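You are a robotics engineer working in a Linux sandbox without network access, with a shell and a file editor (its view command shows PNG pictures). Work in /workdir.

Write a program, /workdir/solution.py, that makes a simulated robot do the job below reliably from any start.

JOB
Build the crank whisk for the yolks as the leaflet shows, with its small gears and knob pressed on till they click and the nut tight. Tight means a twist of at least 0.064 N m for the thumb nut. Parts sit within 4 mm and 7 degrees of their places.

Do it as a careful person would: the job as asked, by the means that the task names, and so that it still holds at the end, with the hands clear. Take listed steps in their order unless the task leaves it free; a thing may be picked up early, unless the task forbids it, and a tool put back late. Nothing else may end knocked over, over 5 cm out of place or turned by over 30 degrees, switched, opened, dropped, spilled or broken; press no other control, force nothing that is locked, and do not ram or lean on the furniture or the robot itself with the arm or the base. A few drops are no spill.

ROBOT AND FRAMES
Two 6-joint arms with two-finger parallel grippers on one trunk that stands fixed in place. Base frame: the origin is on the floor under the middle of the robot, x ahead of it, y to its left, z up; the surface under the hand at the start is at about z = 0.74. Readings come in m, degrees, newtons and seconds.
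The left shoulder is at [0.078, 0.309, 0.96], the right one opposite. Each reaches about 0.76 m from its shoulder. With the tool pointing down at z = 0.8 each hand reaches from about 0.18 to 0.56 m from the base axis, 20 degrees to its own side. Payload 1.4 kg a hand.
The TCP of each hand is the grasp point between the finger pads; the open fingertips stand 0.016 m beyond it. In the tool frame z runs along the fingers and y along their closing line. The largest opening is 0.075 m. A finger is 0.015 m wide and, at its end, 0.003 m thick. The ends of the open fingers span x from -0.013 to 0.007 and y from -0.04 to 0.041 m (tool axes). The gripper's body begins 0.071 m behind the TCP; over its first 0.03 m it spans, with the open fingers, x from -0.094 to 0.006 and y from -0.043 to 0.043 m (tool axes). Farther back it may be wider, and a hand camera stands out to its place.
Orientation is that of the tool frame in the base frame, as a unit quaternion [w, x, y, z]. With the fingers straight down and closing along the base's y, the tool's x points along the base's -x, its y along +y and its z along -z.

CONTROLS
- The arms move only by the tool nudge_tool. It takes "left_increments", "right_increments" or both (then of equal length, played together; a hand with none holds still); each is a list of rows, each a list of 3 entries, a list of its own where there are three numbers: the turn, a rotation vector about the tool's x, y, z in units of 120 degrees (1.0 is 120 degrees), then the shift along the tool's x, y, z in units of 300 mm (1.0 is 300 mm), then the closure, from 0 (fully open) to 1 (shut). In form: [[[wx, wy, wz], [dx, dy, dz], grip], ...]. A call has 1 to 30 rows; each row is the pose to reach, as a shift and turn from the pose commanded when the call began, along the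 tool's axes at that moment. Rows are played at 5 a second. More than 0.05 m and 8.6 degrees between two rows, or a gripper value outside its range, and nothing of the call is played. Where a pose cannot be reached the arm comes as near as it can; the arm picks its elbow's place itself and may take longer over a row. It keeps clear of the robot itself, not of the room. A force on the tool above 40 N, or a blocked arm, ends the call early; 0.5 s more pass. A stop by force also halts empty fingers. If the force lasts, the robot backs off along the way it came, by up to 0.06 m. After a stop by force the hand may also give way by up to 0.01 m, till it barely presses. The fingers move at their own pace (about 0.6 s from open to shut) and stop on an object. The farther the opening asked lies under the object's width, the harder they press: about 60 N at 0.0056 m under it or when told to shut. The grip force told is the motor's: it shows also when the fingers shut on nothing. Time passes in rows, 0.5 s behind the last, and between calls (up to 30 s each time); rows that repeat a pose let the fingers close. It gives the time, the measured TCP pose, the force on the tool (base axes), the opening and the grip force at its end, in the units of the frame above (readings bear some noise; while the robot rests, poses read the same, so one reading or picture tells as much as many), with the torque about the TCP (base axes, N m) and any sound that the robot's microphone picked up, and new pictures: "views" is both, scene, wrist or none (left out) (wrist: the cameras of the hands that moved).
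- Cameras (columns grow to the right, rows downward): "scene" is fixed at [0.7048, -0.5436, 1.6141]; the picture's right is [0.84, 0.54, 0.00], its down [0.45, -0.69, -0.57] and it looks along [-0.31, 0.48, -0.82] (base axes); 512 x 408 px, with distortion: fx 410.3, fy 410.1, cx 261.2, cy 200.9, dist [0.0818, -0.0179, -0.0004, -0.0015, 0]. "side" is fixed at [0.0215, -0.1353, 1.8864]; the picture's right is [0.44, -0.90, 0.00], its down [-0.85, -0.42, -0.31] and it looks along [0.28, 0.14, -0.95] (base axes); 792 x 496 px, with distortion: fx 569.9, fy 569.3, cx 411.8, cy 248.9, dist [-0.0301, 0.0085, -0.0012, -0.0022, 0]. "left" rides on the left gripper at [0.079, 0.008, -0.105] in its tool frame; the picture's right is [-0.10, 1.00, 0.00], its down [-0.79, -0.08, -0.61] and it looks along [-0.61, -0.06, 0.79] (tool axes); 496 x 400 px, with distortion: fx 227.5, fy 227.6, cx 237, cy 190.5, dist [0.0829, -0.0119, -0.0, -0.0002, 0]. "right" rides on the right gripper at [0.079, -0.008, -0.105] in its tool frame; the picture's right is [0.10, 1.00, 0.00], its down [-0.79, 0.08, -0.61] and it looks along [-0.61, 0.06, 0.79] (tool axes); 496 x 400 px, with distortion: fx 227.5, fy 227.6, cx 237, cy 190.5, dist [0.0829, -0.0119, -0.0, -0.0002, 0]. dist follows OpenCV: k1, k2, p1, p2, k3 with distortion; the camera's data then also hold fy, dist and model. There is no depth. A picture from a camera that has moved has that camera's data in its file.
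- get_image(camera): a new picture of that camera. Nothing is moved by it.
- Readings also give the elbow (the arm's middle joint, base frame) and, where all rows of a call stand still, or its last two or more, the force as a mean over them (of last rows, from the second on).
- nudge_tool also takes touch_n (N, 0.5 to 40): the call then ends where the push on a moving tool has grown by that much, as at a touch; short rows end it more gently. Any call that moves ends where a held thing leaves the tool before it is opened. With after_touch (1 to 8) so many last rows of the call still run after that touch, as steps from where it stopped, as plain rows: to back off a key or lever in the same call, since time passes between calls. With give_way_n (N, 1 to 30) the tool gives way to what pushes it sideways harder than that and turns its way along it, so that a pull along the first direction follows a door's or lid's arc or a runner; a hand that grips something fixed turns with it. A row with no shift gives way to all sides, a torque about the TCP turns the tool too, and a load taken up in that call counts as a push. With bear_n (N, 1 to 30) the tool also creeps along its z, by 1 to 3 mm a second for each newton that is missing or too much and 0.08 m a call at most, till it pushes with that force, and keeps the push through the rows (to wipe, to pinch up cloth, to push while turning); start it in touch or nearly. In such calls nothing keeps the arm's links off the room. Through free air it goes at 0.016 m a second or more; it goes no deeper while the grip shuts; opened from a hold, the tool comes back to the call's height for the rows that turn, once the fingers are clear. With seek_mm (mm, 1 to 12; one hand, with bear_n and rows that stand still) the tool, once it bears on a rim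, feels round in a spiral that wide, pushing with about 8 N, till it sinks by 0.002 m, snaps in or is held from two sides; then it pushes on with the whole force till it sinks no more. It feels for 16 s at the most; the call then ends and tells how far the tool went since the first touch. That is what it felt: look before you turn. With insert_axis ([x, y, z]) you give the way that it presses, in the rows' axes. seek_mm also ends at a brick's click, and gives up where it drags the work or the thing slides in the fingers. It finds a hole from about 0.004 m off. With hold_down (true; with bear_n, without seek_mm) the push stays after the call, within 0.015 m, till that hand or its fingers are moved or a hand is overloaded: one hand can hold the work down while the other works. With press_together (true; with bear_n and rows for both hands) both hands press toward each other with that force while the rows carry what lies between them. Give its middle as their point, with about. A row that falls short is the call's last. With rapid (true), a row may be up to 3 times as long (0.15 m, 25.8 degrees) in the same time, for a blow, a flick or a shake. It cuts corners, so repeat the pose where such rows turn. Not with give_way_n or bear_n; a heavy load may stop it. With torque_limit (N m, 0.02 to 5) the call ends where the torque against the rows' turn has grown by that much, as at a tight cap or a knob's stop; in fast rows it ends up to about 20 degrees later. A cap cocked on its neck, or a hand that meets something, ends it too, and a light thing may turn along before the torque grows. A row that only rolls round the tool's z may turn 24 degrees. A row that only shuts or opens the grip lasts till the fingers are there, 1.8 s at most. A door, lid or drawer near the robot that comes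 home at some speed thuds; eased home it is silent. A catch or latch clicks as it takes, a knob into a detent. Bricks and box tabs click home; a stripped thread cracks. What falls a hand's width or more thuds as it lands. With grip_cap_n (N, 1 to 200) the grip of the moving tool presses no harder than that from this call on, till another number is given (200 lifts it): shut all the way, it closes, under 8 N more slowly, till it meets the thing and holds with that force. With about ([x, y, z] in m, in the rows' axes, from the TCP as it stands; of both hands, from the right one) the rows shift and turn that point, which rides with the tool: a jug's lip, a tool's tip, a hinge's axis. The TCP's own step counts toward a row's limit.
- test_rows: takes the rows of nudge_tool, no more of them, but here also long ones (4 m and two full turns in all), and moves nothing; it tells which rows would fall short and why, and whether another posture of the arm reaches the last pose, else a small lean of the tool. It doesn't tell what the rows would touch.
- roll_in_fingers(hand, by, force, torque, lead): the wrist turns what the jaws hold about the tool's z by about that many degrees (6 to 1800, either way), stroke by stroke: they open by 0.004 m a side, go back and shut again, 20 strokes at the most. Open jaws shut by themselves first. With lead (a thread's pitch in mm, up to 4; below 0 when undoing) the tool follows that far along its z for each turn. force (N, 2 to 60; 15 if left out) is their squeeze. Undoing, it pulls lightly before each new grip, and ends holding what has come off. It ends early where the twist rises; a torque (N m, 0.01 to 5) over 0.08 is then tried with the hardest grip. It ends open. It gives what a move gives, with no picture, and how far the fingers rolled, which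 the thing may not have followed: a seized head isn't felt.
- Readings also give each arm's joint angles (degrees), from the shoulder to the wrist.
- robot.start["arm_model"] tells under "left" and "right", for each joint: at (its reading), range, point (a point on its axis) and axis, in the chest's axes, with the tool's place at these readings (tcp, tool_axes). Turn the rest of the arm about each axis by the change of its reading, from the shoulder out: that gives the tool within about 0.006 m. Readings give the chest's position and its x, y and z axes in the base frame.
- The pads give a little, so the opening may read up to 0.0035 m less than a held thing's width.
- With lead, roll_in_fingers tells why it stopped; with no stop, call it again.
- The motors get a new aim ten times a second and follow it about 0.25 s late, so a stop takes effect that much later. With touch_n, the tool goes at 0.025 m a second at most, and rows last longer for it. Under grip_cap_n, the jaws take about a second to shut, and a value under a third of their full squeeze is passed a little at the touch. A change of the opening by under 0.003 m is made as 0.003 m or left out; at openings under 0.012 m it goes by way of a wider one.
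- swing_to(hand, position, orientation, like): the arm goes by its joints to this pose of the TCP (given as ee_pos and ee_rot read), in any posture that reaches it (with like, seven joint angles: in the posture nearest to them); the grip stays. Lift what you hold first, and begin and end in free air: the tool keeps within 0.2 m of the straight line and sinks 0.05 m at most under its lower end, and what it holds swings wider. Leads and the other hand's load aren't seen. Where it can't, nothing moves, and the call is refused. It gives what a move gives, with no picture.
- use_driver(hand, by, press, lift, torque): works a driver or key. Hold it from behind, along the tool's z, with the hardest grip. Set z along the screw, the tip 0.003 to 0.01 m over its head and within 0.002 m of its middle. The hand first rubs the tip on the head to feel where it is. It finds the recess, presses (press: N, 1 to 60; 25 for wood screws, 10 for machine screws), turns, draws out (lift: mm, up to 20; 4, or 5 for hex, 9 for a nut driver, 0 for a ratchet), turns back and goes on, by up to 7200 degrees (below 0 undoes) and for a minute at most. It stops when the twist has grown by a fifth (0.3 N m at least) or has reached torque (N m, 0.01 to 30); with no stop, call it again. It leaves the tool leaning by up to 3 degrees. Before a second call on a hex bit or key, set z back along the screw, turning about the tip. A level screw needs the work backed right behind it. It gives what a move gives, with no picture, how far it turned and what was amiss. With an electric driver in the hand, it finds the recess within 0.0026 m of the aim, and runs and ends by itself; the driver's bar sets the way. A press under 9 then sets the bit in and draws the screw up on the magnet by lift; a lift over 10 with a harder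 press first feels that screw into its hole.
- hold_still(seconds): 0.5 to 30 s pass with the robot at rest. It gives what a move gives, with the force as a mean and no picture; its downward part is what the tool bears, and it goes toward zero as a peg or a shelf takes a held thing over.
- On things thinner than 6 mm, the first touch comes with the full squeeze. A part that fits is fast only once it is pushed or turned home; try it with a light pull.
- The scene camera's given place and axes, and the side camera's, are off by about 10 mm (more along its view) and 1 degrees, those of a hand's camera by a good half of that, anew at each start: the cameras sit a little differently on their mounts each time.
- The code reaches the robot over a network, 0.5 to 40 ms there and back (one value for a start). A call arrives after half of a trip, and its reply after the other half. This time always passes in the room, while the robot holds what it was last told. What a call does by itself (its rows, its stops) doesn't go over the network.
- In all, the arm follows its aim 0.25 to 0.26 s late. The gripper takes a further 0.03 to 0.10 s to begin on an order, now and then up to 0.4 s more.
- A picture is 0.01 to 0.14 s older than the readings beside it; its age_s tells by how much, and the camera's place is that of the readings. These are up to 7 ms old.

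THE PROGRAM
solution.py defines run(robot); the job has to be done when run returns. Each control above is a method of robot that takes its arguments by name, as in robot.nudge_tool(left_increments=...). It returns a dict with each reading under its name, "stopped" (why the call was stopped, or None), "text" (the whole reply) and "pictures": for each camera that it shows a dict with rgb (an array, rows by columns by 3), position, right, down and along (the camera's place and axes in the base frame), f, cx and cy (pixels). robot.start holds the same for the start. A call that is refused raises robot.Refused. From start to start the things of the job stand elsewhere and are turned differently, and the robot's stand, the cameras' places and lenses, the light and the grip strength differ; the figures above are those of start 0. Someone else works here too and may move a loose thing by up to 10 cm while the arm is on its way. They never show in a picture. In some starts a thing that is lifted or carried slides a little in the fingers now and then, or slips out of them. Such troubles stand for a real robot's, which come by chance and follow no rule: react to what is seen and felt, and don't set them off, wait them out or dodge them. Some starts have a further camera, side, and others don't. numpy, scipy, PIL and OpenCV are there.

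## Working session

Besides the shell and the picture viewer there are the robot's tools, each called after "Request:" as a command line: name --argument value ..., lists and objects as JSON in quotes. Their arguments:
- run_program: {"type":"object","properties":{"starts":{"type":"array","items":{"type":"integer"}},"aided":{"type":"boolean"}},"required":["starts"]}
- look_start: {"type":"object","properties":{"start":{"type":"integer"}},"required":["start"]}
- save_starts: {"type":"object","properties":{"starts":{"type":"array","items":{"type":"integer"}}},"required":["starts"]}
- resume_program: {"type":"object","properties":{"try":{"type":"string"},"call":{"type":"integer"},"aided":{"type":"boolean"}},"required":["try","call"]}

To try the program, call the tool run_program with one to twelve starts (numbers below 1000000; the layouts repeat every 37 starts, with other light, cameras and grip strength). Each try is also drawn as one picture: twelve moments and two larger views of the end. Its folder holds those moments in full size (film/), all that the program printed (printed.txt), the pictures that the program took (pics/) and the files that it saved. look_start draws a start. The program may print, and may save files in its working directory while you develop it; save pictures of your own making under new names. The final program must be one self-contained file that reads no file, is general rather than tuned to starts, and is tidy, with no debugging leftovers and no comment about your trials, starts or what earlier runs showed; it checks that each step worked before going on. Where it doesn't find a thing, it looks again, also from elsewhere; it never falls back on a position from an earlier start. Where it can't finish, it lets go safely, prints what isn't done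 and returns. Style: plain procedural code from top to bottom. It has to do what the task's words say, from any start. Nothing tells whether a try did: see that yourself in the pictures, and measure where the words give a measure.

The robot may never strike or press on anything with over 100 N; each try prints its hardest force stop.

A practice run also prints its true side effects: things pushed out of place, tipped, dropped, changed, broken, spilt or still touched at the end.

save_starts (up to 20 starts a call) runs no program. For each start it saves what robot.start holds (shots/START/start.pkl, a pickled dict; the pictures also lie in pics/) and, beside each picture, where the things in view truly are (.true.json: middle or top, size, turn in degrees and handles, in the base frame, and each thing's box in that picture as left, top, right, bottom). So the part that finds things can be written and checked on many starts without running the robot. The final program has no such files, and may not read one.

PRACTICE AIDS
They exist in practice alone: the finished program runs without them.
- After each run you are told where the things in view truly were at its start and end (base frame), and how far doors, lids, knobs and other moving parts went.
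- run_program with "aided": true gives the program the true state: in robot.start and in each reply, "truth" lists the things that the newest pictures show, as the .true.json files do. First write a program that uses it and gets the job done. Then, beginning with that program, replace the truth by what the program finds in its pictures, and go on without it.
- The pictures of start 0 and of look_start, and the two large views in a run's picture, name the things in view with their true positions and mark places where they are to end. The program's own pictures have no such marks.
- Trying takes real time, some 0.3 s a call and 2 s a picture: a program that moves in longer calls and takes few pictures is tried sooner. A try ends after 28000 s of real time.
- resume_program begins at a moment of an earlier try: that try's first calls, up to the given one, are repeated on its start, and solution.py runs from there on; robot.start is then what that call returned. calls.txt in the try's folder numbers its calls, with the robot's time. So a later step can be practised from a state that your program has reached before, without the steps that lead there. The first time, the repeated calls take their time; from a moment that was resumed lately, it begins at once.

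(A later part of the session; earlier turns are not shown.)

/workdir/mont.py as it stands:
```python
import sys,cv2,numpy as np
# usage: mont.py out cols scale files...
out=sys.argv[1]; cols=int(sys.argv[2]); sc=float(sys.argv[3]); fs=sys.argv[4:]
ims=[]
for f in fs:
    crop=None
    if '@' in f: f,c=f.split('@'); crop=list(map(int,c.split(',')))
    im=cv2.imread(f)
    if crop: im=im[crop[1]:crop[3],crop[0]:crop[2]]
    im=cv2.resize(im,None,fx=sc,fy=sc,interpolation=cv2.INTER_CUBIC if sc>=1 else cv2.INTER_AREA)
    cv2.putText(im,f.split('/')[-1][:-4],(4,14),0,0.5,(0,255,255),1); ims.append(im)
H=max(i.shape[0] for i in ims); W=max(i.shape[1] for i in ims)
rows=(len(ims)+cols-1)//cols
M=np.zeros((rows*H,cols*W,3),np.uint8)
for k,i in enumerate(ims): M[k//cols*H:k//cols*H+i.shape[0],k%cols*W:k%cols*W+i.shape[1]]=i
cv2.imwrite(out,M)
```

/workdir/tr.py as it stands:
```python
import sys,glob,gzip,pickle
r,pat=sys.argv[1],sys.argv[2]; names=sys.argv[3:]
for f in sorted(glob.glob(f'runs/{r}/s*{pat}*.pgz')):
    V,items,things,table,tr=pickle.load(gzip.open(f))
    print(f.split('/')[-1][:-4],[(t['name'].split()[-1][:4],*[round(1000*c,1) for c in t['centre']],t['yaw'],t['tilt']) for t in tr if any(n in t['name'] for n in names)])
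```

```bash
cd /workdir && W=170 ./L 027_start11 455 | head -14; W=170 ./L 027_start15 538 | head -14;  W=170 ./L 027_start2 225 | grep -v "change\|sink\|CHECK" | awk 'NR<14 || /^\[(34|35|43|44)/'
```

```text
== 027_start11
[457 261s] inspect cover [1.49] trust 1.489 moved [-0.05 -0.09 -0.58] tilt 0.437
[457 269s] plan cover right direct 2.752 cost 2.752 lean 30 take 0.413 own 1.818 
[460 270s] hover cover 1.517 [-0.54 0.01 0.18]
[471 270s] gripped cover gap 32.2 58.0 off [1.13 0.54 1.52]
[472 270s] > nudge stopped in row 7 (right hand): the held thing left the tool; the commanded pose is now the measured one
[472 270s] TROUBLE the cover is not in the fingers ['attempt', 'fit_part', 'fetch', 'pick']
[489 273s] seek 0.17 []
[494 274s] inspect cover [1.54] trust 1.54 moved [-0.61 0.12 0.1 ] tilt 0.063
[494 275s] plan cover right direct 3.024 cost 3.024 lean 30 take 0.657 own 1.841 
[497 275s] hover cover 1.368 [0.31 -0.11 -0.03]
[509 275s] gripped cover gap 32.9 57.9 off [0.95 0.2 0.88]
[514 277s] base lid 1.082 [-0.34 0.37 0.07] [[0.4, -0.7, -0.2], [0.5, -0.2, -0.6]]
[514 277s] hold cover 1.401 [-0.54 0.99 0.39 -0.15 0.37 -0.85]
== 027_start15
[540 272s] inspect cover [1.45] trust 1.451 moved [-0.04 0.41 0.14] tilt 0.747
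[540 280s] plan cover left direct 3.131 cost 3.131 lean 36 take 0.61 own 1.91 
[543 281s] hover cover 1.368 [-0.24 -0.28 0.16]
[555 281s] gripped cover gap 32.8 53.2 off [0.8 -0.21 1.11]
[556 281s] > nudge stopped in row 6 (left hand): the held thing left the tool; the commanded pose is now the measured one
[556 281s] TROUBLE the cover is not in the fingers ['attempt', 'fit_part', 'fetch', 'pick']
[572 284s] seek 0.17 []
[577 285s] inspect cover [1.44] trust 1.441 moved [0.52 0.02 -0.18] tilt 0.668
[577 286s] plan cover left direct 3.536 cost 3.536 lean 48 take 0.756 own 2.253 
[583 286s] hover cover 1.25 [-0.19 0.18 -0.08]
[590 286s] gripped cover gap 32.8 53.7 off [0.14 -0.3 -0.02]
[596 288s] base lid 1.152 [0.38 0.12 -0.49] [[-0.1, 0.1, -0.4], [0.2, -0.1, 0.2]]
[596 289s] hold cover 1.216 [-2.47 -0.38 -1.42 0.35 -1.47 -0.49]
== 027_start2
[231 222s] base bowl 0.229 [0.08 -1.21 -3.15] [[0.2, 0.1, 0.1], [0.9, -2.1, -3.6]]
[231 223s] hold beater 1.273 [-1.06 -0.11 1.61 -34.78 -3.15 -16.73]
[231 223s] TROUBLE the whisk is not where it was ['attempt', 'fit_part', 'line_up']
[247 238s] find whisk [23.7 -15.85 0.32]
[252 239s] base bowl 0.981 [-0.05 -0.37 -0.34] [[1.1, 0.8, 0.9], [-0.2, -0.5, 0.2]]
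[255 239s] TROUBLE no camera can get a view ['attempt', 'fit_part', 'line_up', 'watch', 'peer']
[262 240s] put beater [1.1 1.11 0.4 ] gap 4.8
[269 243s] inspect beater [-0.01, 0.18] trust 0.178 moved [6.33 36.26 -24.82] tilt 90.392
[278 257s] seek 0.17 []
[282 259s] inspect beater [0.44, 0.53] trust 0.534 moved [-5.67 -2.54 -4.91] tilt 99.83
[291 279s] seek 0.17 []
[295 281s] inspect beater [0.24, 0.34] trust 0.344 moved [13.46 -22.59 0.89] tilt 89.692
[343 332s] inspect beater [0.73, 1.52] trust 1.523 moved [-5.77 -0.25 -2.01] tilt 105.612
[343 334s] plan beater left direct 6.359 cost 6.359 lean 66 take 2.705 own 2.995 
[346 334s] hover beater 1.54 [2.41 -2.77 -2.69]
[352 334s] held up at 0 [-0.75 0.45 3.37]
[352 334s] TROUBLE the fingers do not get round the beater ['attempt', 'fit_part', 'fetch', 'pick']
[359 335s] inspect beater [1.48] trust 1.478 moved [0.72 -2.54 0.29] tilt 105.261
[359 336s] plan beater left direct 6.498 cost 6.498 lean 72 take 2.585 own 2.787 
[435 366s] gripped lid gap 9.2 60.0 off [-1.9 -1.05 -2.38]
[443 367s] base bowl 0.329 [0.02 -0.1 -1.35] [[0.5, -0.9, 0.3], [-0.1, -0.0, 0.1]]
[443 368s] hold lid 1.198 [0.43 -0.31 1.01 0.88 -0.3 0.61]
[443 368s] TROUBLE the whisk is not where it was ['attempt', 'fit_part', 'line_up']
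```

```bash
cd /workdir; W=170 ./L 027_start2 195 | grep -v "change\|sink" | head -14; W=170 ./L 027_start2 295 | head -8; python3 tr.py 027_start2 's0[23]*' bowl 'wire' 2>&1 | cut -c1-200 | head -20; cd runs/027_start2; python3 ../../mont.py ../../tmp/m.png 1 1 s0231_*.jpg s0269_*.jpg s0282_*.jpg s0443*.jpg
```

```text
== 027_start2
[201 218s] gripped beater gap 4.8 59.5 off [0.13 -0.34 -1.27]
[206 218s] put beater [0.52 0.57 0.9 ] gap 4.8
[212 218s] inspect beater [1.32] trust 1.321 moved [0.9 1.4 -1.43] tilt 105.68
[212 220s] plan beater left direct 5.298 cost 5.298 lean 66 take 1.346 own 3.09 
[215 220s] hover beater 1.478 [1.89 0.4 -0.49]
[224 221s] gripped beater gap 4.8 60.1 off [-0.07 0.54 -0.29]
[231 222s] base bowl 0.229 [0.08 -1.21 -3.15] [[0.2, 0.1, 0.1], [0.9, -2.1, -3.6]]
[231 223s] hold beater 1.273 [-1.06 -0.11 1.61 -34.78 -3.15 -16.73]
[231 223s] TROUBLE the whisk is not where it was ['attempt', 'fit_part', 'line_up']
[247 238s] find whisk [23.7 -15.85 0.32]
[252 239s] base bowl 0.981 [-0.05 -0.37 -0.34] [[1.1, 0.8, 0.9], [-0.2, -0.5, 0.2]]
[255 239s] TROUBLE no camera can get a view ['attempt', 'fit_part', 'line_up', 'watch', 'peer']
[262 240s] put beater [1.1 1.11 0.4 ] gap 4.8
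== 027_start2
[295 281s] inspect beater [0.24, 0.34] trust 0.344 moved [13.46 -22.59 0.89] tilt 89.692
[303 300s] seek 0.17 []
[307 302s] inspect beater [0.19, 0.45] trust 0.446 moved [-5.84 -7.61 -0.51] tilt 112.994
[317 325s] seek 0.17 []
[323 326s] inspect beater [0.84, 0.86] trust 0.855 moved [-0.18 0.3 0.74] tilt 105.219
[323 329s] plan beater left direct inf cost 9.449 lean 126 take 1.559 own 5.795 stage
[326 329s] hover beater 0.996 [1.91 -0.58 -0.2 ]
```

View /workdir/tmp/m.png

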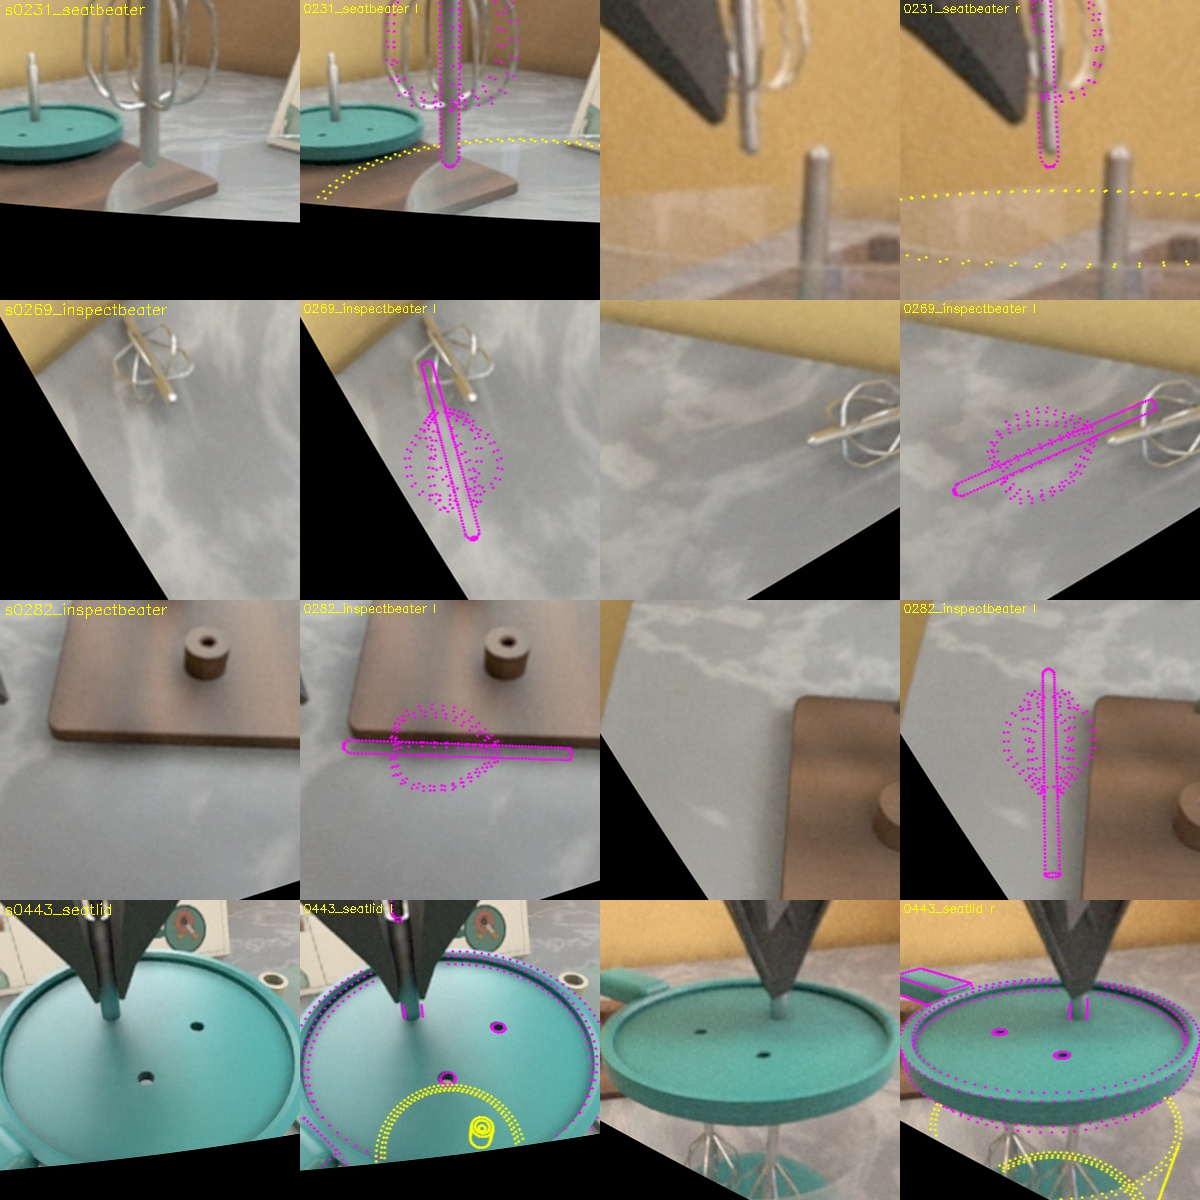

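```bash
cd /workdir && ls && wc -l src/*.py && cat build.sh final.sh && cat src/i_carry.py
```

```text
B
L
__pycache__
ba0.py
ba1.py
ba2.py
ba3.py
build.sh
ck.txt
dev.py
dims.py
ed.py
ev.py
final.sh
kin0.py
meas.py
mont.py
nutlog.py
pics
pl.py
runs
shots
solution.py
src
start0
survey_design.py
t.py
tmp
tr.py
   329 src/a_arm.py
   240 src/b_calib.py
    40 src/base.py
   256 src/c_fit.py
    98 src/d_parts.py
   182 src/e_space.py
    49 src/exp2.py
    53 src/exp3.py
    54 src/exp4.py
    13 src/exp5.py
     3 src/exp6.py
    33 src/exp7.py
    44 src/exp8.py
    22 src/exp9.py
    30 src/exp_cal.py
    13 src/exp_move.py
   294 src/f_find.py
   180 src/g_look.py
   242 src/h_grip.py
   184 src/i_carry.py
   153 src/j_seat.py
   214 src/k_fit.py
   169 src/m_job.py
    77 src/zdev.py
  2972 total
#!/bin/bash
# build.sh [extra files]: concatenates src/[a-y]_*.py and the extras into solution.py
cd /workdir; cat src/[a-y]_*.py "$@" > solution.py; python3 -m py_compile solution.py && wc -l solution.py
#!/bin/bash
# final.sh: builds the self-contained solution.py without dev lines
cd /workdir; cat src/[a-y]_*.py | grep -v '#dev$' > solution.py; python3 -m py_compile solution.py && wc -l solution.py; python3 -m pyflakes solution.py 2>/dev/null; grep -n 'note(\|snap(\|checkpoint(\|DEV\|traceback' solution.py


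def forget(thing):
    WORLD["things"][:] = [other for other in WORLD["things"] if other is not thing]


def seek(around=None):
    """Search for the missing parts: first near a place, if one is given, then all over the table."""
    for radius in ((0.17, 2, 2) if around is not None else (2, 2)):
        if not missing_kinds():
            return
        cells = table_cells(0.03)
        if radius < 1:
            cells = cells[np.linalg.norm((cells - around)[:, :2], axis=1) < radius]
        if len(cells):
            find_parts(sweep(cells), cells.min(0)[:2] - 0.03, cells.max(0)[:2] + 0.03)
        note("seek", radius, missing_kinds())  #dev


def inspect(thing):
    """Fit a loose part anew in close pictures, and return these. If it is not there, it is sought instead."""
    kind, spot = thing["kind"], spot_of(thing["kind"], thing["pose"])
    views, covers = close_views(thing), covers_near(spot, thing)
    fits = [polish(kind, thing["pose"], views, covers)]
    if fits[0][0] < 1.3 or len(KINDS[kind]["rests"]) > 1:
        fits.append(locate(kind, views, spot, 0.03 if thing.get("unsettled") else 0.008, KINDS[kind]["rests"], covers))
    score, pose = max(fits, key=lambda fit: fit[0])
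    thing.update(pose=pose, trust=score, unsettled=False)
    note("inspect", kind, [round(f[0], 2) for f in fits], "trust", thing["trust"], "moved", 1000 * (spot_of(kind, pose) - spot), "tilt", angle_between(pose[:3, 2], UP))  #dev
    snap("inspect " + kind, views, [(kind, pose)])  #dev
    if thing["trust"] < 0.75:
        WORLD["doubted"].append((kind, spot))
        forget(thing)
        seek(spot)
        return None
    return views


def go_to(hand, goal, **options):
    if not travel(hand, joints_for(hand, goal), **options):
        raise Trouble(f"the {hand} hand finds no way")


def settle(hand, goal, tolerance=0.0006, free=True):
    """Bring the tool exactly to a pose."""
    for _ in range(4):
        if move(hand, goal, free=free)["stopped"]:
            raise Trouble(f"the {hand} hand was stopped: {WORLD['reply']['stopped']}")
        if np.linalg.norm((tool(hand) - goal)[:3, 3]) < tolerance:
            break


def lower(hand, goal, heights, speed=0.006):
    """Go down to a pose by way of some heights over it. False if something holds the tool up."""
    for height in heights:
        for extra in (0, 0.002, 0.005):
            if move(hand, shifted(goal, UP * (height - extra)), speed, free=height > 0.005 and not extra)["stopped"]:
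                raise Trouble(f"the {hand} hand was stopped: {WORLD['reply']['stopped']}")
            over = tool(hand)[2, 3] - goal[2, 3] - height
            if not 0.0025 < over < 0.01:
                break
        if over > 0.0025:
            note("held up at", height, 1000 * (tool(hand) - goal)[:3, 3])  #dev
            return False
    return True


def lift(hand, height):
    """Go straight up as far as the arm allows, by height at the most."""
    poses = shifted(np.tile(tool(hand), (8, 1, 1)), np.arange(1, 9)[:, None] * UP * height / 8)
    count = np.cumprod(joint_margin(joints_for(hand, poses)) > 0.5).sum()
    return move(hand, poses[max(count, 1) - 1], 0.01)


def let_go(hand):
    """Open the fingers a little and leave what they held where it is."""
    arm = ARMS[hand]
    thing = arm["held"]
    thing["pose"] = tool(hand) @ arm["hold"]
    unloaded = arm["aim"] - load_lead(hand, arm["q"])
    play_rows(hand, [unloaded] * 5, [arm["grip"]] * 2 + [grip_for(opening(thing["kind"]))] * 3)
    arm["held"] = None


def still_held(hand):
    arm = ARMS[hand]
    width = HANDLING[arm["held"]["kind"]]["width"] / 1000
    return min(0.4 * width - 0.0012, width - 0.006) < arm["gap"] < width + 0.005 and arm["gap"] >= width - 0.0048


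def pick(hand, thing, grasp, views):
    """Take a thing with a grasp, after a last look from above it, and lift it."""
    arm, kind = ARMS[hand], thing["kind"]
    set_grip(hand, grip_for(opening(kind)))
    go_to(hand, shifted(thing["pose"] @ grasp, UP * HOVER), rest=2)
    last, covers = look_past(hand), covers_near(thing["pose"][:3, 3], thing)
    pose = fit_pose(SHAPES[kind], thing["pose"], [last] + views, [1, 1, 0.3, 1, 1, 1], covers, (3, 2, 1.5))
    pose = apparent_pose(SHAPES[kind], pose, last, 2.0, 0.3, covers)
    note("hover", kind, shown(kind, pose, [last], covers), 1000 * (pose - thing["pose"])[:3, 3])  #dev
    snap("hover " + kind, [last], [(kind, pose)])  #dev
    if shown(kind, pose, [last], covers) < 0.55:
        raise Trouble(f"the {kind} is no longer where it was")
    thing["unsettled"], goal = True, pose @ grasp
    if not lower(hand, goal, (0.025, 0.008)):
        raise Trouble(f"something is in the way to the {kind}")
    settle(hand, shifted(goal, UP * 0.008), 0.001)
    if not lower(hand, goal, (0,), 0.004):
        raise Trouble(f"the fingers do not get round the {kind}")
    if np.linalg.norm((tool(hand) - goal)[:3, 3] + 0.0005 * UP) > 0.001:
        settle(hand, shifted(goal, -0.0005 * UP), 0.001, False)
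    set_grip(hand, 1.0)
    hold = inverse(tool(hand)) @ pose
    centred = (inverse(grasp) - hold)[1, 3]
    arm.update(held=thing, hold=shifted(hold, (0, centred, 0)))
    note("gripped", kind, "gap", 1000 * arm["gap"], arm["squeeze"], "off", 1000 * (tool(hand) - goal)[:3, 3])  #dev
    if not still_held(hand) or lift(hand, HOVER)["stopped"] or not still_held(hand):
        raise Trouble(f"the {kind} is not in the fingers")


def carry_goal(hand, pose, rise):
    """The cost and the pose of the best way for the tool to lower what it holds into a pose."""
    arm = ARMS[hand]
    kind, hold, spins = arm["held"]["kind"], arm["hold"], np.zeros(1)
    if HANDLING[kind]["round"]:
        hold, spins = hold @ frame(yaw_turn(heading(hold[1, :2]) - 90)), np.arange(0, 360, 5)
    goals = levelled(kind, pose) @ frame(turn(np.radians(spins)[:, None] * UP)) @ inverse(hold)
    costs = pose_costs(hand, goals, opening(kind), rise, obstacles()) + 4 * goals[:, 2, 1] ** 2
    if np.isinf(costs).all():
        q = rough_joints(hand, goals)
        rooms = [joint_margin(q), joint_margin(rough_joints(hand, shifted(goals, UP * rise))) + 1,
                 500 * body_room(hand, q) + 1, 500 * ball_room(*arm_balls(hand, q), obstacles(), 0.01),
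                 1000 * hand_room(goals, hand_balls(arm["gap"]), obstacles()) + 2]
        costs = 100 + goals[:, 2, 2] - np.minimum(rooms, 3).min(0) - 0.1 * np.minimum(rooms, 6).sum(0)
    return costs.min(), goals[costs.argmin()]


def put(hand, pose):
    """Set what a hand holds down in a pose."""
    thing, goal = ARMS[hand]["held"], carry_goal(hand, pose, HOVER)[1]
    go_to(hand, shifted(goal, UP * HOVER))
    if lower(hand, goal, (0.02, 0.006)):
        lower(hand, goal, (-0.001,), 0.003)
    note("put", thing["kind"], 1000 * (tool(hand) - goal)[:3, 3], "gap", 1000 * ARMS[hand]["gap"])  #dev
    let_go(hand)
    if 1 < angle_between(pose[:3, 2], UP) < 45:
        thing["pose"] = set_down(thing["kind"], np.eye(3), spot_of(thing["kind"], thing["pose"]))
    lift(hand, HOVER + 0.02)


def put_aside(hand):
    """Set what a hand holds down in any free place."""
    thing, options = ARMS[hand]["held"], []
    thing["pose"] = tool(hand) @ ARMS[hand]["hold"]
    for rest, releases in resting_places(hand, hand, thing):
        as_held = set_down(thing["kind"], thing["pose"][:3, :3], spot_of(thing["kind"], rest))
        options += [(extra + carry_goal(hand, pose, HOVER)[0], pose) for extra, pose in releases + [(20, as_held)]]
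    if not options:
        raise Trouble(f"there is no free place for the {thing['kind']}")
    put(hand, min(options, key=lambda option: option[0])[1])


def loose(kind):
    """The best known loose part of a kind; it is sought if there is none."""
    for _ in range(2):
        things = [thing for thing in WORLD["things"] if thing["kind"] == kind and "level" not in thing]
        if things:
            return max(things, key=lambda thing: thing["trust"] + thing.get("shifts", 0))
        seek()
    raise Trouble(f"no {kind} is to be seen")


def fetch(kind, seat):
    """Take a part so that it can be brought to its seat, by way of handier places if need be. Returns the hand."""
    for _ in range(6):
        thing = loose(kind)
        views = inspect(thing)
        if views:
            hand, grasp, release = plan_grasp(thing, seat)
            pick(hand, thing, grasp, views)
            if release is None:
                return hand
            put(hand, release)
            thing["shifts"] = thing.get("shifts", 0) + 1
    raise Trouble(f"the {kind} cannot be taken the right way round")
```

```bash
cd /workdir && cat src/m_job.py src/zdev.py
```

```text
# The leaflet's steps: each part, the part that bears it, and its seat on that one.
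STEPS = [("beater", "bowl", in_mm(*at, 7)) for at in SOCKETS] + [("lid", "bowl", in_mm(0, 0, 78))] \
    + [("small gear", "lid", in_mm(*at, 15.5)) for at in SOCKETS] \
    + [("drive gear", "lid", in_mm(*POST, 15)), ("cover", "lid", in_mm(0, 0, 15)),
       ("crank", "lid", in_mm(*POST, 51.5, -63)), ("nut", "lid", in_mm(*POST, 67.5)),
       ("knob", "crank", in_mm(58.1, 0, 3.3))]
CLICKING = ("small gear", "knob")


def stand_bowl():
    """Find the bowl, and move it if it is not in a good place for the work. Beaters that stand in it ride along."""
    for _ in range(6):
        bowl = loose("bowl")
        views = inspect(bowl)
        if views:
            plan = plan_bowl(bowl) if not bowl.get("shifts") and WORLD["failures"] < 5 else None
            if plan is None:
                bowl["level"] = level_at(bowl["pose"][None, :3, 3])[0]
                for beater, (_, _, seat) in zip(built("beater"), STEPS):
                    beater.update(pose=bowl["pose"] @ seat, level=bowl["level"] + seat[2, 3])
                return
            hand, grasp, pose = plan
            pick(hand, bowl, grasp, views)
            put(hand, pose)
            bowl["shifts"] = 1
    raise Trouble("the bowl is not to be seen")


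def give_up_place():
    """Count the bowl as loose again if it is still open and has got too far away to turn the nut in. True if so."""
    bowl = built("bowl")[0]
    post = place(bowl["pose"], np.r_[POST, 0] / 1000)
    if built("lid") or min(reach_of(hand, post) for hand in SIDE) < 0.445:
        return False
    for beater in built("beater"):
        beater["pose"] = shifted(beater["pose"], -UP)
    del bowl["level"]
    bowl["shifts"] = 0
    return True


def seen_seated(thing, base, seat):
    """Whether close pictures show a part in its seat; it is looked at from new sides while they don't."""
    kind, solids = thing["kind"], SHAPES[thing["kind"]]
    for _ in range(3):
        views = close_views(thing, 35)
        sight_base(base, views)
        covers = covers_near(thing["pose"][:3, 3], thing)
        pose = hunt_pose(solids, thing["pose"], views, [1, 1, 1.5, 2, 2, 3], covers)
        pose = fit_pose(solids, pose, views, [2, 2, 2, 2, 2, 5], covers, (3, 2, 1.5))
        error = seat_error(dict(thing, pose=pose), base, seat)
        note("check", kind, shown(kind, pose, views, covers), error)  #dev
        snap("check " + kind, views, [(kind, pose), (base["kind"], base["pose"])])  #dev
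        if shown(kind, pose, views, covers) > 0.5:
            thing["pose"] = pose
            if (np.abs(error) < (3.5, 3, 7, 6)).all():
                return True
    return False


def fit_part(kind, bearer, seat):
    """One step of the leaflet."""
    if not built("bowl"):
        stand_bowl()
    base = built(bearer)[0]
    held = [hand for hand in SIDE if ARMS[hand]["held"] is not None]
    hand = held[0] if held else fetch(kind, base["pose"] @ seat)
    thing = ARMS[hand]["held"]
    line_up(hand, base, seat)
    checkpoint("over " + kind)  #dev
    WORLD["clicked"] = False
    for spread in (0.002, 0.0035):
        aim(hand, base, seat)
        if insert(hand, base, seat, spread) < 3:
            break
    else:
        raise Trouble(f"the {kind} does not go into its seat")
    if kind in CLICKING and angle_between(tool(hand)[:3, 2], -UP) < 38:
        click_home(hand, ARMS[hand]["hold"][:3, 3])
    done = screw_down(hand) if kind == "nut" else True
    let_go(hand)
    thing["level"] = base["level"] + seat[2, 3]
    lift(hand, 0.04)
    seated = seen_seated(thing, base, seat)
    for _ in range(2):
        if kind in CLICKING and not WORLD["clicked"]:
            tamp(thing)
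            seated = seen_seated(thing, base, seat)
    if not seated or not done or (kind in CLICKING and not WORLD["clicked"]):
        WORLD["undone"].append(f"the {kind} may not be home")


def back_off(hand):
    """Lift a hand clear of what it may touch. Returns the place where it has lost a part, if it has."""
    arm, spot = ARMS[hand], None
    play_rows(hand, [arm["aim"]], [arm["grip"]])
    thing = arm["held"]
    if thing is not None and not still_held(hand):
        spot = spot_of(thing["kind"], tool(hand) @ arm["hold"])
        let_go(hand)
        forget(thing)
    if posture_room(hand, arm["q"][None], other=False)[0] < 0.02:
        lift(hand, 0.05)
    return spot


def recover(trouble):
    """Get the hands free and clear after a step has gone wrong, and look for what was lost."""
    spots = [back_off(hand) for hand in SIDE]
    if isinstance(trouble, Lost) and (find_whisk() < 0.02 or not give_up_place()):
        return
    for hand in SIDE:
        if ARMS[hand]["held"] is not None:
            put_aside(hand)
    for spot in spots:
        if spot is not None:
            seek(spot)


def attempt(step, *arguments):
    """Do a step, recovering and trying again where it goes wrong. False if it cannot be done."""
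    trouble = None
    for WORLD["failures"] in range(8):
        try:
            if trouble is not None:
                recover(trouble)
            step(*arguments)
            return True
        except Exception as error:
            trouble = error
            note("TROUBLE", error, [l.split(", in ")[-1] for l in traceback.format_exc().split("\n") if "File" in l])  #dev
            if not isinstance(error, Trouble): note("CRASH", traceback.format_exc())  #dev
    WORLD["undone"].append(str(trouble))
    return False


def finish():
    """Leave both hands empty and clear of the work."""
    for hand in SIDE:
        for _ in range(3):
            try:
                back_off(hand)
                if ARMS[hand]["held"] is not None:
                    put_aside(hand)
                park(hand)
                break
            except Exception as error:
                WORLD["undone"].append(str(error))


def run(robot):
    robot = Counted(robot)  #dev
    begin(robot)
    steps = list(STEPS)
    if attempt(survey):
        steps = steps[max(len(built()) - 1, 0):]  #dev
        while steps and attempt(fit_part, *steps[0]):
            steps.pop(0)
            checkpoint("before " + (steps[0][0] if steps else "end"))  #dev
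    if steps:
        WORLD["undone"].append("not fitted: " + ", ".join(step[0] for step in steps))
    else:
        attempt(square_lid)
    finish()
    for line in WORLD["undone"]:
        print("Not done:", line)
    judge()  #dev


# ---- dev helpers
import pickle, time, json, os, glob, traceback
np.set_printoptions(precision=2, suppress=True, linewidth=200, legacy='1.25')
DEV = dict(calls=0, n=0, t0=time.time())
STD = ['time_s', 'chest position', 'chest axes'] + [h + '_' + k for h in SIDE for k in ('ee_pos', 'ee_rot', 'force', 'wrist_torque', 'finger_gap', 'finger_force', 'joint angles', 'elbow', 'mean force')]
class Counted:
    def __init__(s, r): s.r = r; s.start = r.start; s.Refused = r.Refused
    def __getattr__(s, k):
        f = getattr(s.r, k)
        def g(**a):
            DEV['calls'] += 1; r = f(**a); DEV['time'] = r.get('time_s', 0)
            if 'truth' in r: DEV['truth'] = r['truth']
            odd = [l for l in r['text'].split('\n') if l.split(':')[0] not in STD and 'joints allow' not in l and 'stops so far' not in l]
            if odd and k != 'get_image': note('  >', k[:5], ' | '.join(odd)[:400])
            return r
        return g
def note(*a):
    with open('log.txt', 'a') as f: print(f"[{DEV['calls']} {time.process_time():.0f}s]", *[round(float(x), 3) if isinstance(x, (float, np.floating)) else x for x in a], file=f)
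def slim(V): return [{k: x for k, x in v.items() if k not in ('features', 'matches', 'fields', 'clear')} for v in V]
def keep_survey(V, misfit):
    note('survey', len(V), misfit); tr = WORLD['robot'].start.get('truth')
    if tr is None: return
    for t in WORLD['robot'].get_image(camera='scene')['truth']:
        if not any(u['name'] == t['name'] and np.linalg.norm(np.subtract(u['centre'], t['centre'])) < .01 for u in tr): tr.append(t)
    pickle.dump((slim(V), tr, {h: (ARMS[h]['errors'], ARMS[h]['mount']) for h in SIDE}), open('survey.pkl', 'wb'))
def checkpoint(tag):
    W = {k: v for k, v in WORLD.items() if k not in ('robot', 'reply', 'trees')}
    pickle.dump((W, ARMS, DEV.get('time')), open(f"ck_{DEV['calls']}.pkl", 'wb')); note('CHECKPOINT', tag)
def restore(robot):
    """After resume_program: load the checkpoint named in /workdir/ck.txt (try call)."""
    if robot.start.get('time_s', 9) < 5: return False
    run, call = open('/workdir/ck.txt').read().split()
    W, A, T = pickle.load(open(f'/workdir/runs/{run}/ck_{call}.pkl', 'rb'))
    WORLD.update(W); ARMS.update(A); [t.setdefault('level', TABLE) for t in W['things'] if t.get('built')]; [a.setdefault('twist', 0) for a in A.values()]; DEV['calls'] = int(call); note('restored', run, call); return True
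def virt(v, P, size, px=300, gamma=.75):
    eye = v['camera'][:3, 3]; d = unit(P - eye); r = unit(np.cross(d, UP)); dn = np.cross(d, r); a = (np.arange(px) - px / 2 + .5) * size / px
    uv = project(v, P + a[None, :, None] * r + a[:, None, None] * dn).astype(np.float32)
    im = cv2.remap(v['rgb'], uv, None, cv2.INTER_CUBIC); im = (255 * (im / 255) ** gamma).astype(np.uint8)
    def to(Q):
        X = np.asarray(Q) - eye; X = X / (X @ d)[..., None] * np.linalg.norm(P - eye); return np.stack([X @ r, X @ dn], -1) * px / size + px / 2 - .5
    return im, to
def snap(tag, views, items, centre=None, size=None):
    """Save the views, with the edges of (kind, pose) items drawn in, and the data."""
    DEV['n'] += 1; name = f"s{DEV['calls']:04d}_{tag.replace(' ', '')}"; ims = []
    centre = spot_of(*items[0]) if centre is None else centre; size = size or max(.07, 1.3 * np.ptp(SKINS[items[0][0]], axis=0).max())
    for v in views:
        im, to = virt(v, centre, size); raw = im.copy()
        for (kind, pose), col in zip(items, [(255, 0, 255), (255, 255, 0), (0, 255, 0)]):
            P, _ = part_edges(SHAPES[kind], pose, v, [(SHAPES[k], M) for k, M in items if M is not pose]); P = P[sample(v['clear'], project(v, P)) > .99]
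            for p in to(P): cv2.circle(im, tuple(int(c) for c in np.round(p * 8)), 6, col, -1, cv2.LINE_AA, 3)
        cv2.putText(im, name[1:] + ' ' + v['hand'][0], (3, 12), 0, .4, (255, 255, 0)); ims += [raw, im]
    cv2.imwrite(name + '.jpg', np.concatenate(ims, 1)[..., ::-1])
    V = [dict({k: x for k, x in v.items() if k != 'fields'}, clear=v['clear'].astype(np.uint8), rgb=cv2.imencode('.png', v['rgb'])[1]) for v in views]
    import gzip; pickle.dump((V, items, WORLD['things'], WORLD['table'], DEV.get('truth')), gzip.open(name + '.pgz', 'wb', 1))
def weigh(hand, last):
    arm = ARMS[hand]; kind = arm['held']['kind']; u = load_lead(hand, last) / HANDLING[kind]['mass'] / FRICTION
    d = (last - arm['q'] + arm['sag'] + load_lead(hand, last)) / FRICTION
    with open('mass.txt', 'a') as f: print(DEV['calls'], kind, round(u @ d / (u @ u), 3), round(1 / np.linalg.norm(u), 3), np.degrees(last - arm['q']), np.degrees(arm['sag']), file=f)
def nut_truth(always=False):
    if not (DEV.get('nut') or always): return ''
    return [(t['name'][:7], t['yaw']) for t in WORLD['robot'].get_image(camera='scene').get('truth', []) if t['name'][:7] in ('thumb n', 'crank a', 'beating', 'gear li')]
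def judge():
    """Truth of the finished whisk in the lid's frame."""
    tr = []
    for cam in ('scene', 'left', 'right'):
        for t in WORLD['robot'].get_image(camera=cam).get('truth', []):
            if not any(u['name'] == t['name'] and u['centre'] == t['centre'] for u in tr): tr.append(t)
    B = [t for t in tr if t['name'] == 'beating bowl']
    if not B: return
    M = inverse(frame(yaw_turn(B[0]['yaw']), np.array(B[0]['centre']) - (0, 0, .044)))
    note('JUDGE', *[(t['name'].split()[-1][:5], *(1000 * place(M, t['centre'])).round().astype(int).tolist(), int(wrap(t['yaw'] - B[0]['yaw'])), t['tilt']) for t in tr if 'board' not in t['name'] and 'leaf' not in t['name'] and t is not B[0]])
DEV['nut'] = os.path.exists('/workdir/nut.txt')
_survey = survey
def survey():
    if not restore(WORLD['robot']): _survey(); checkpoint('survey')
```

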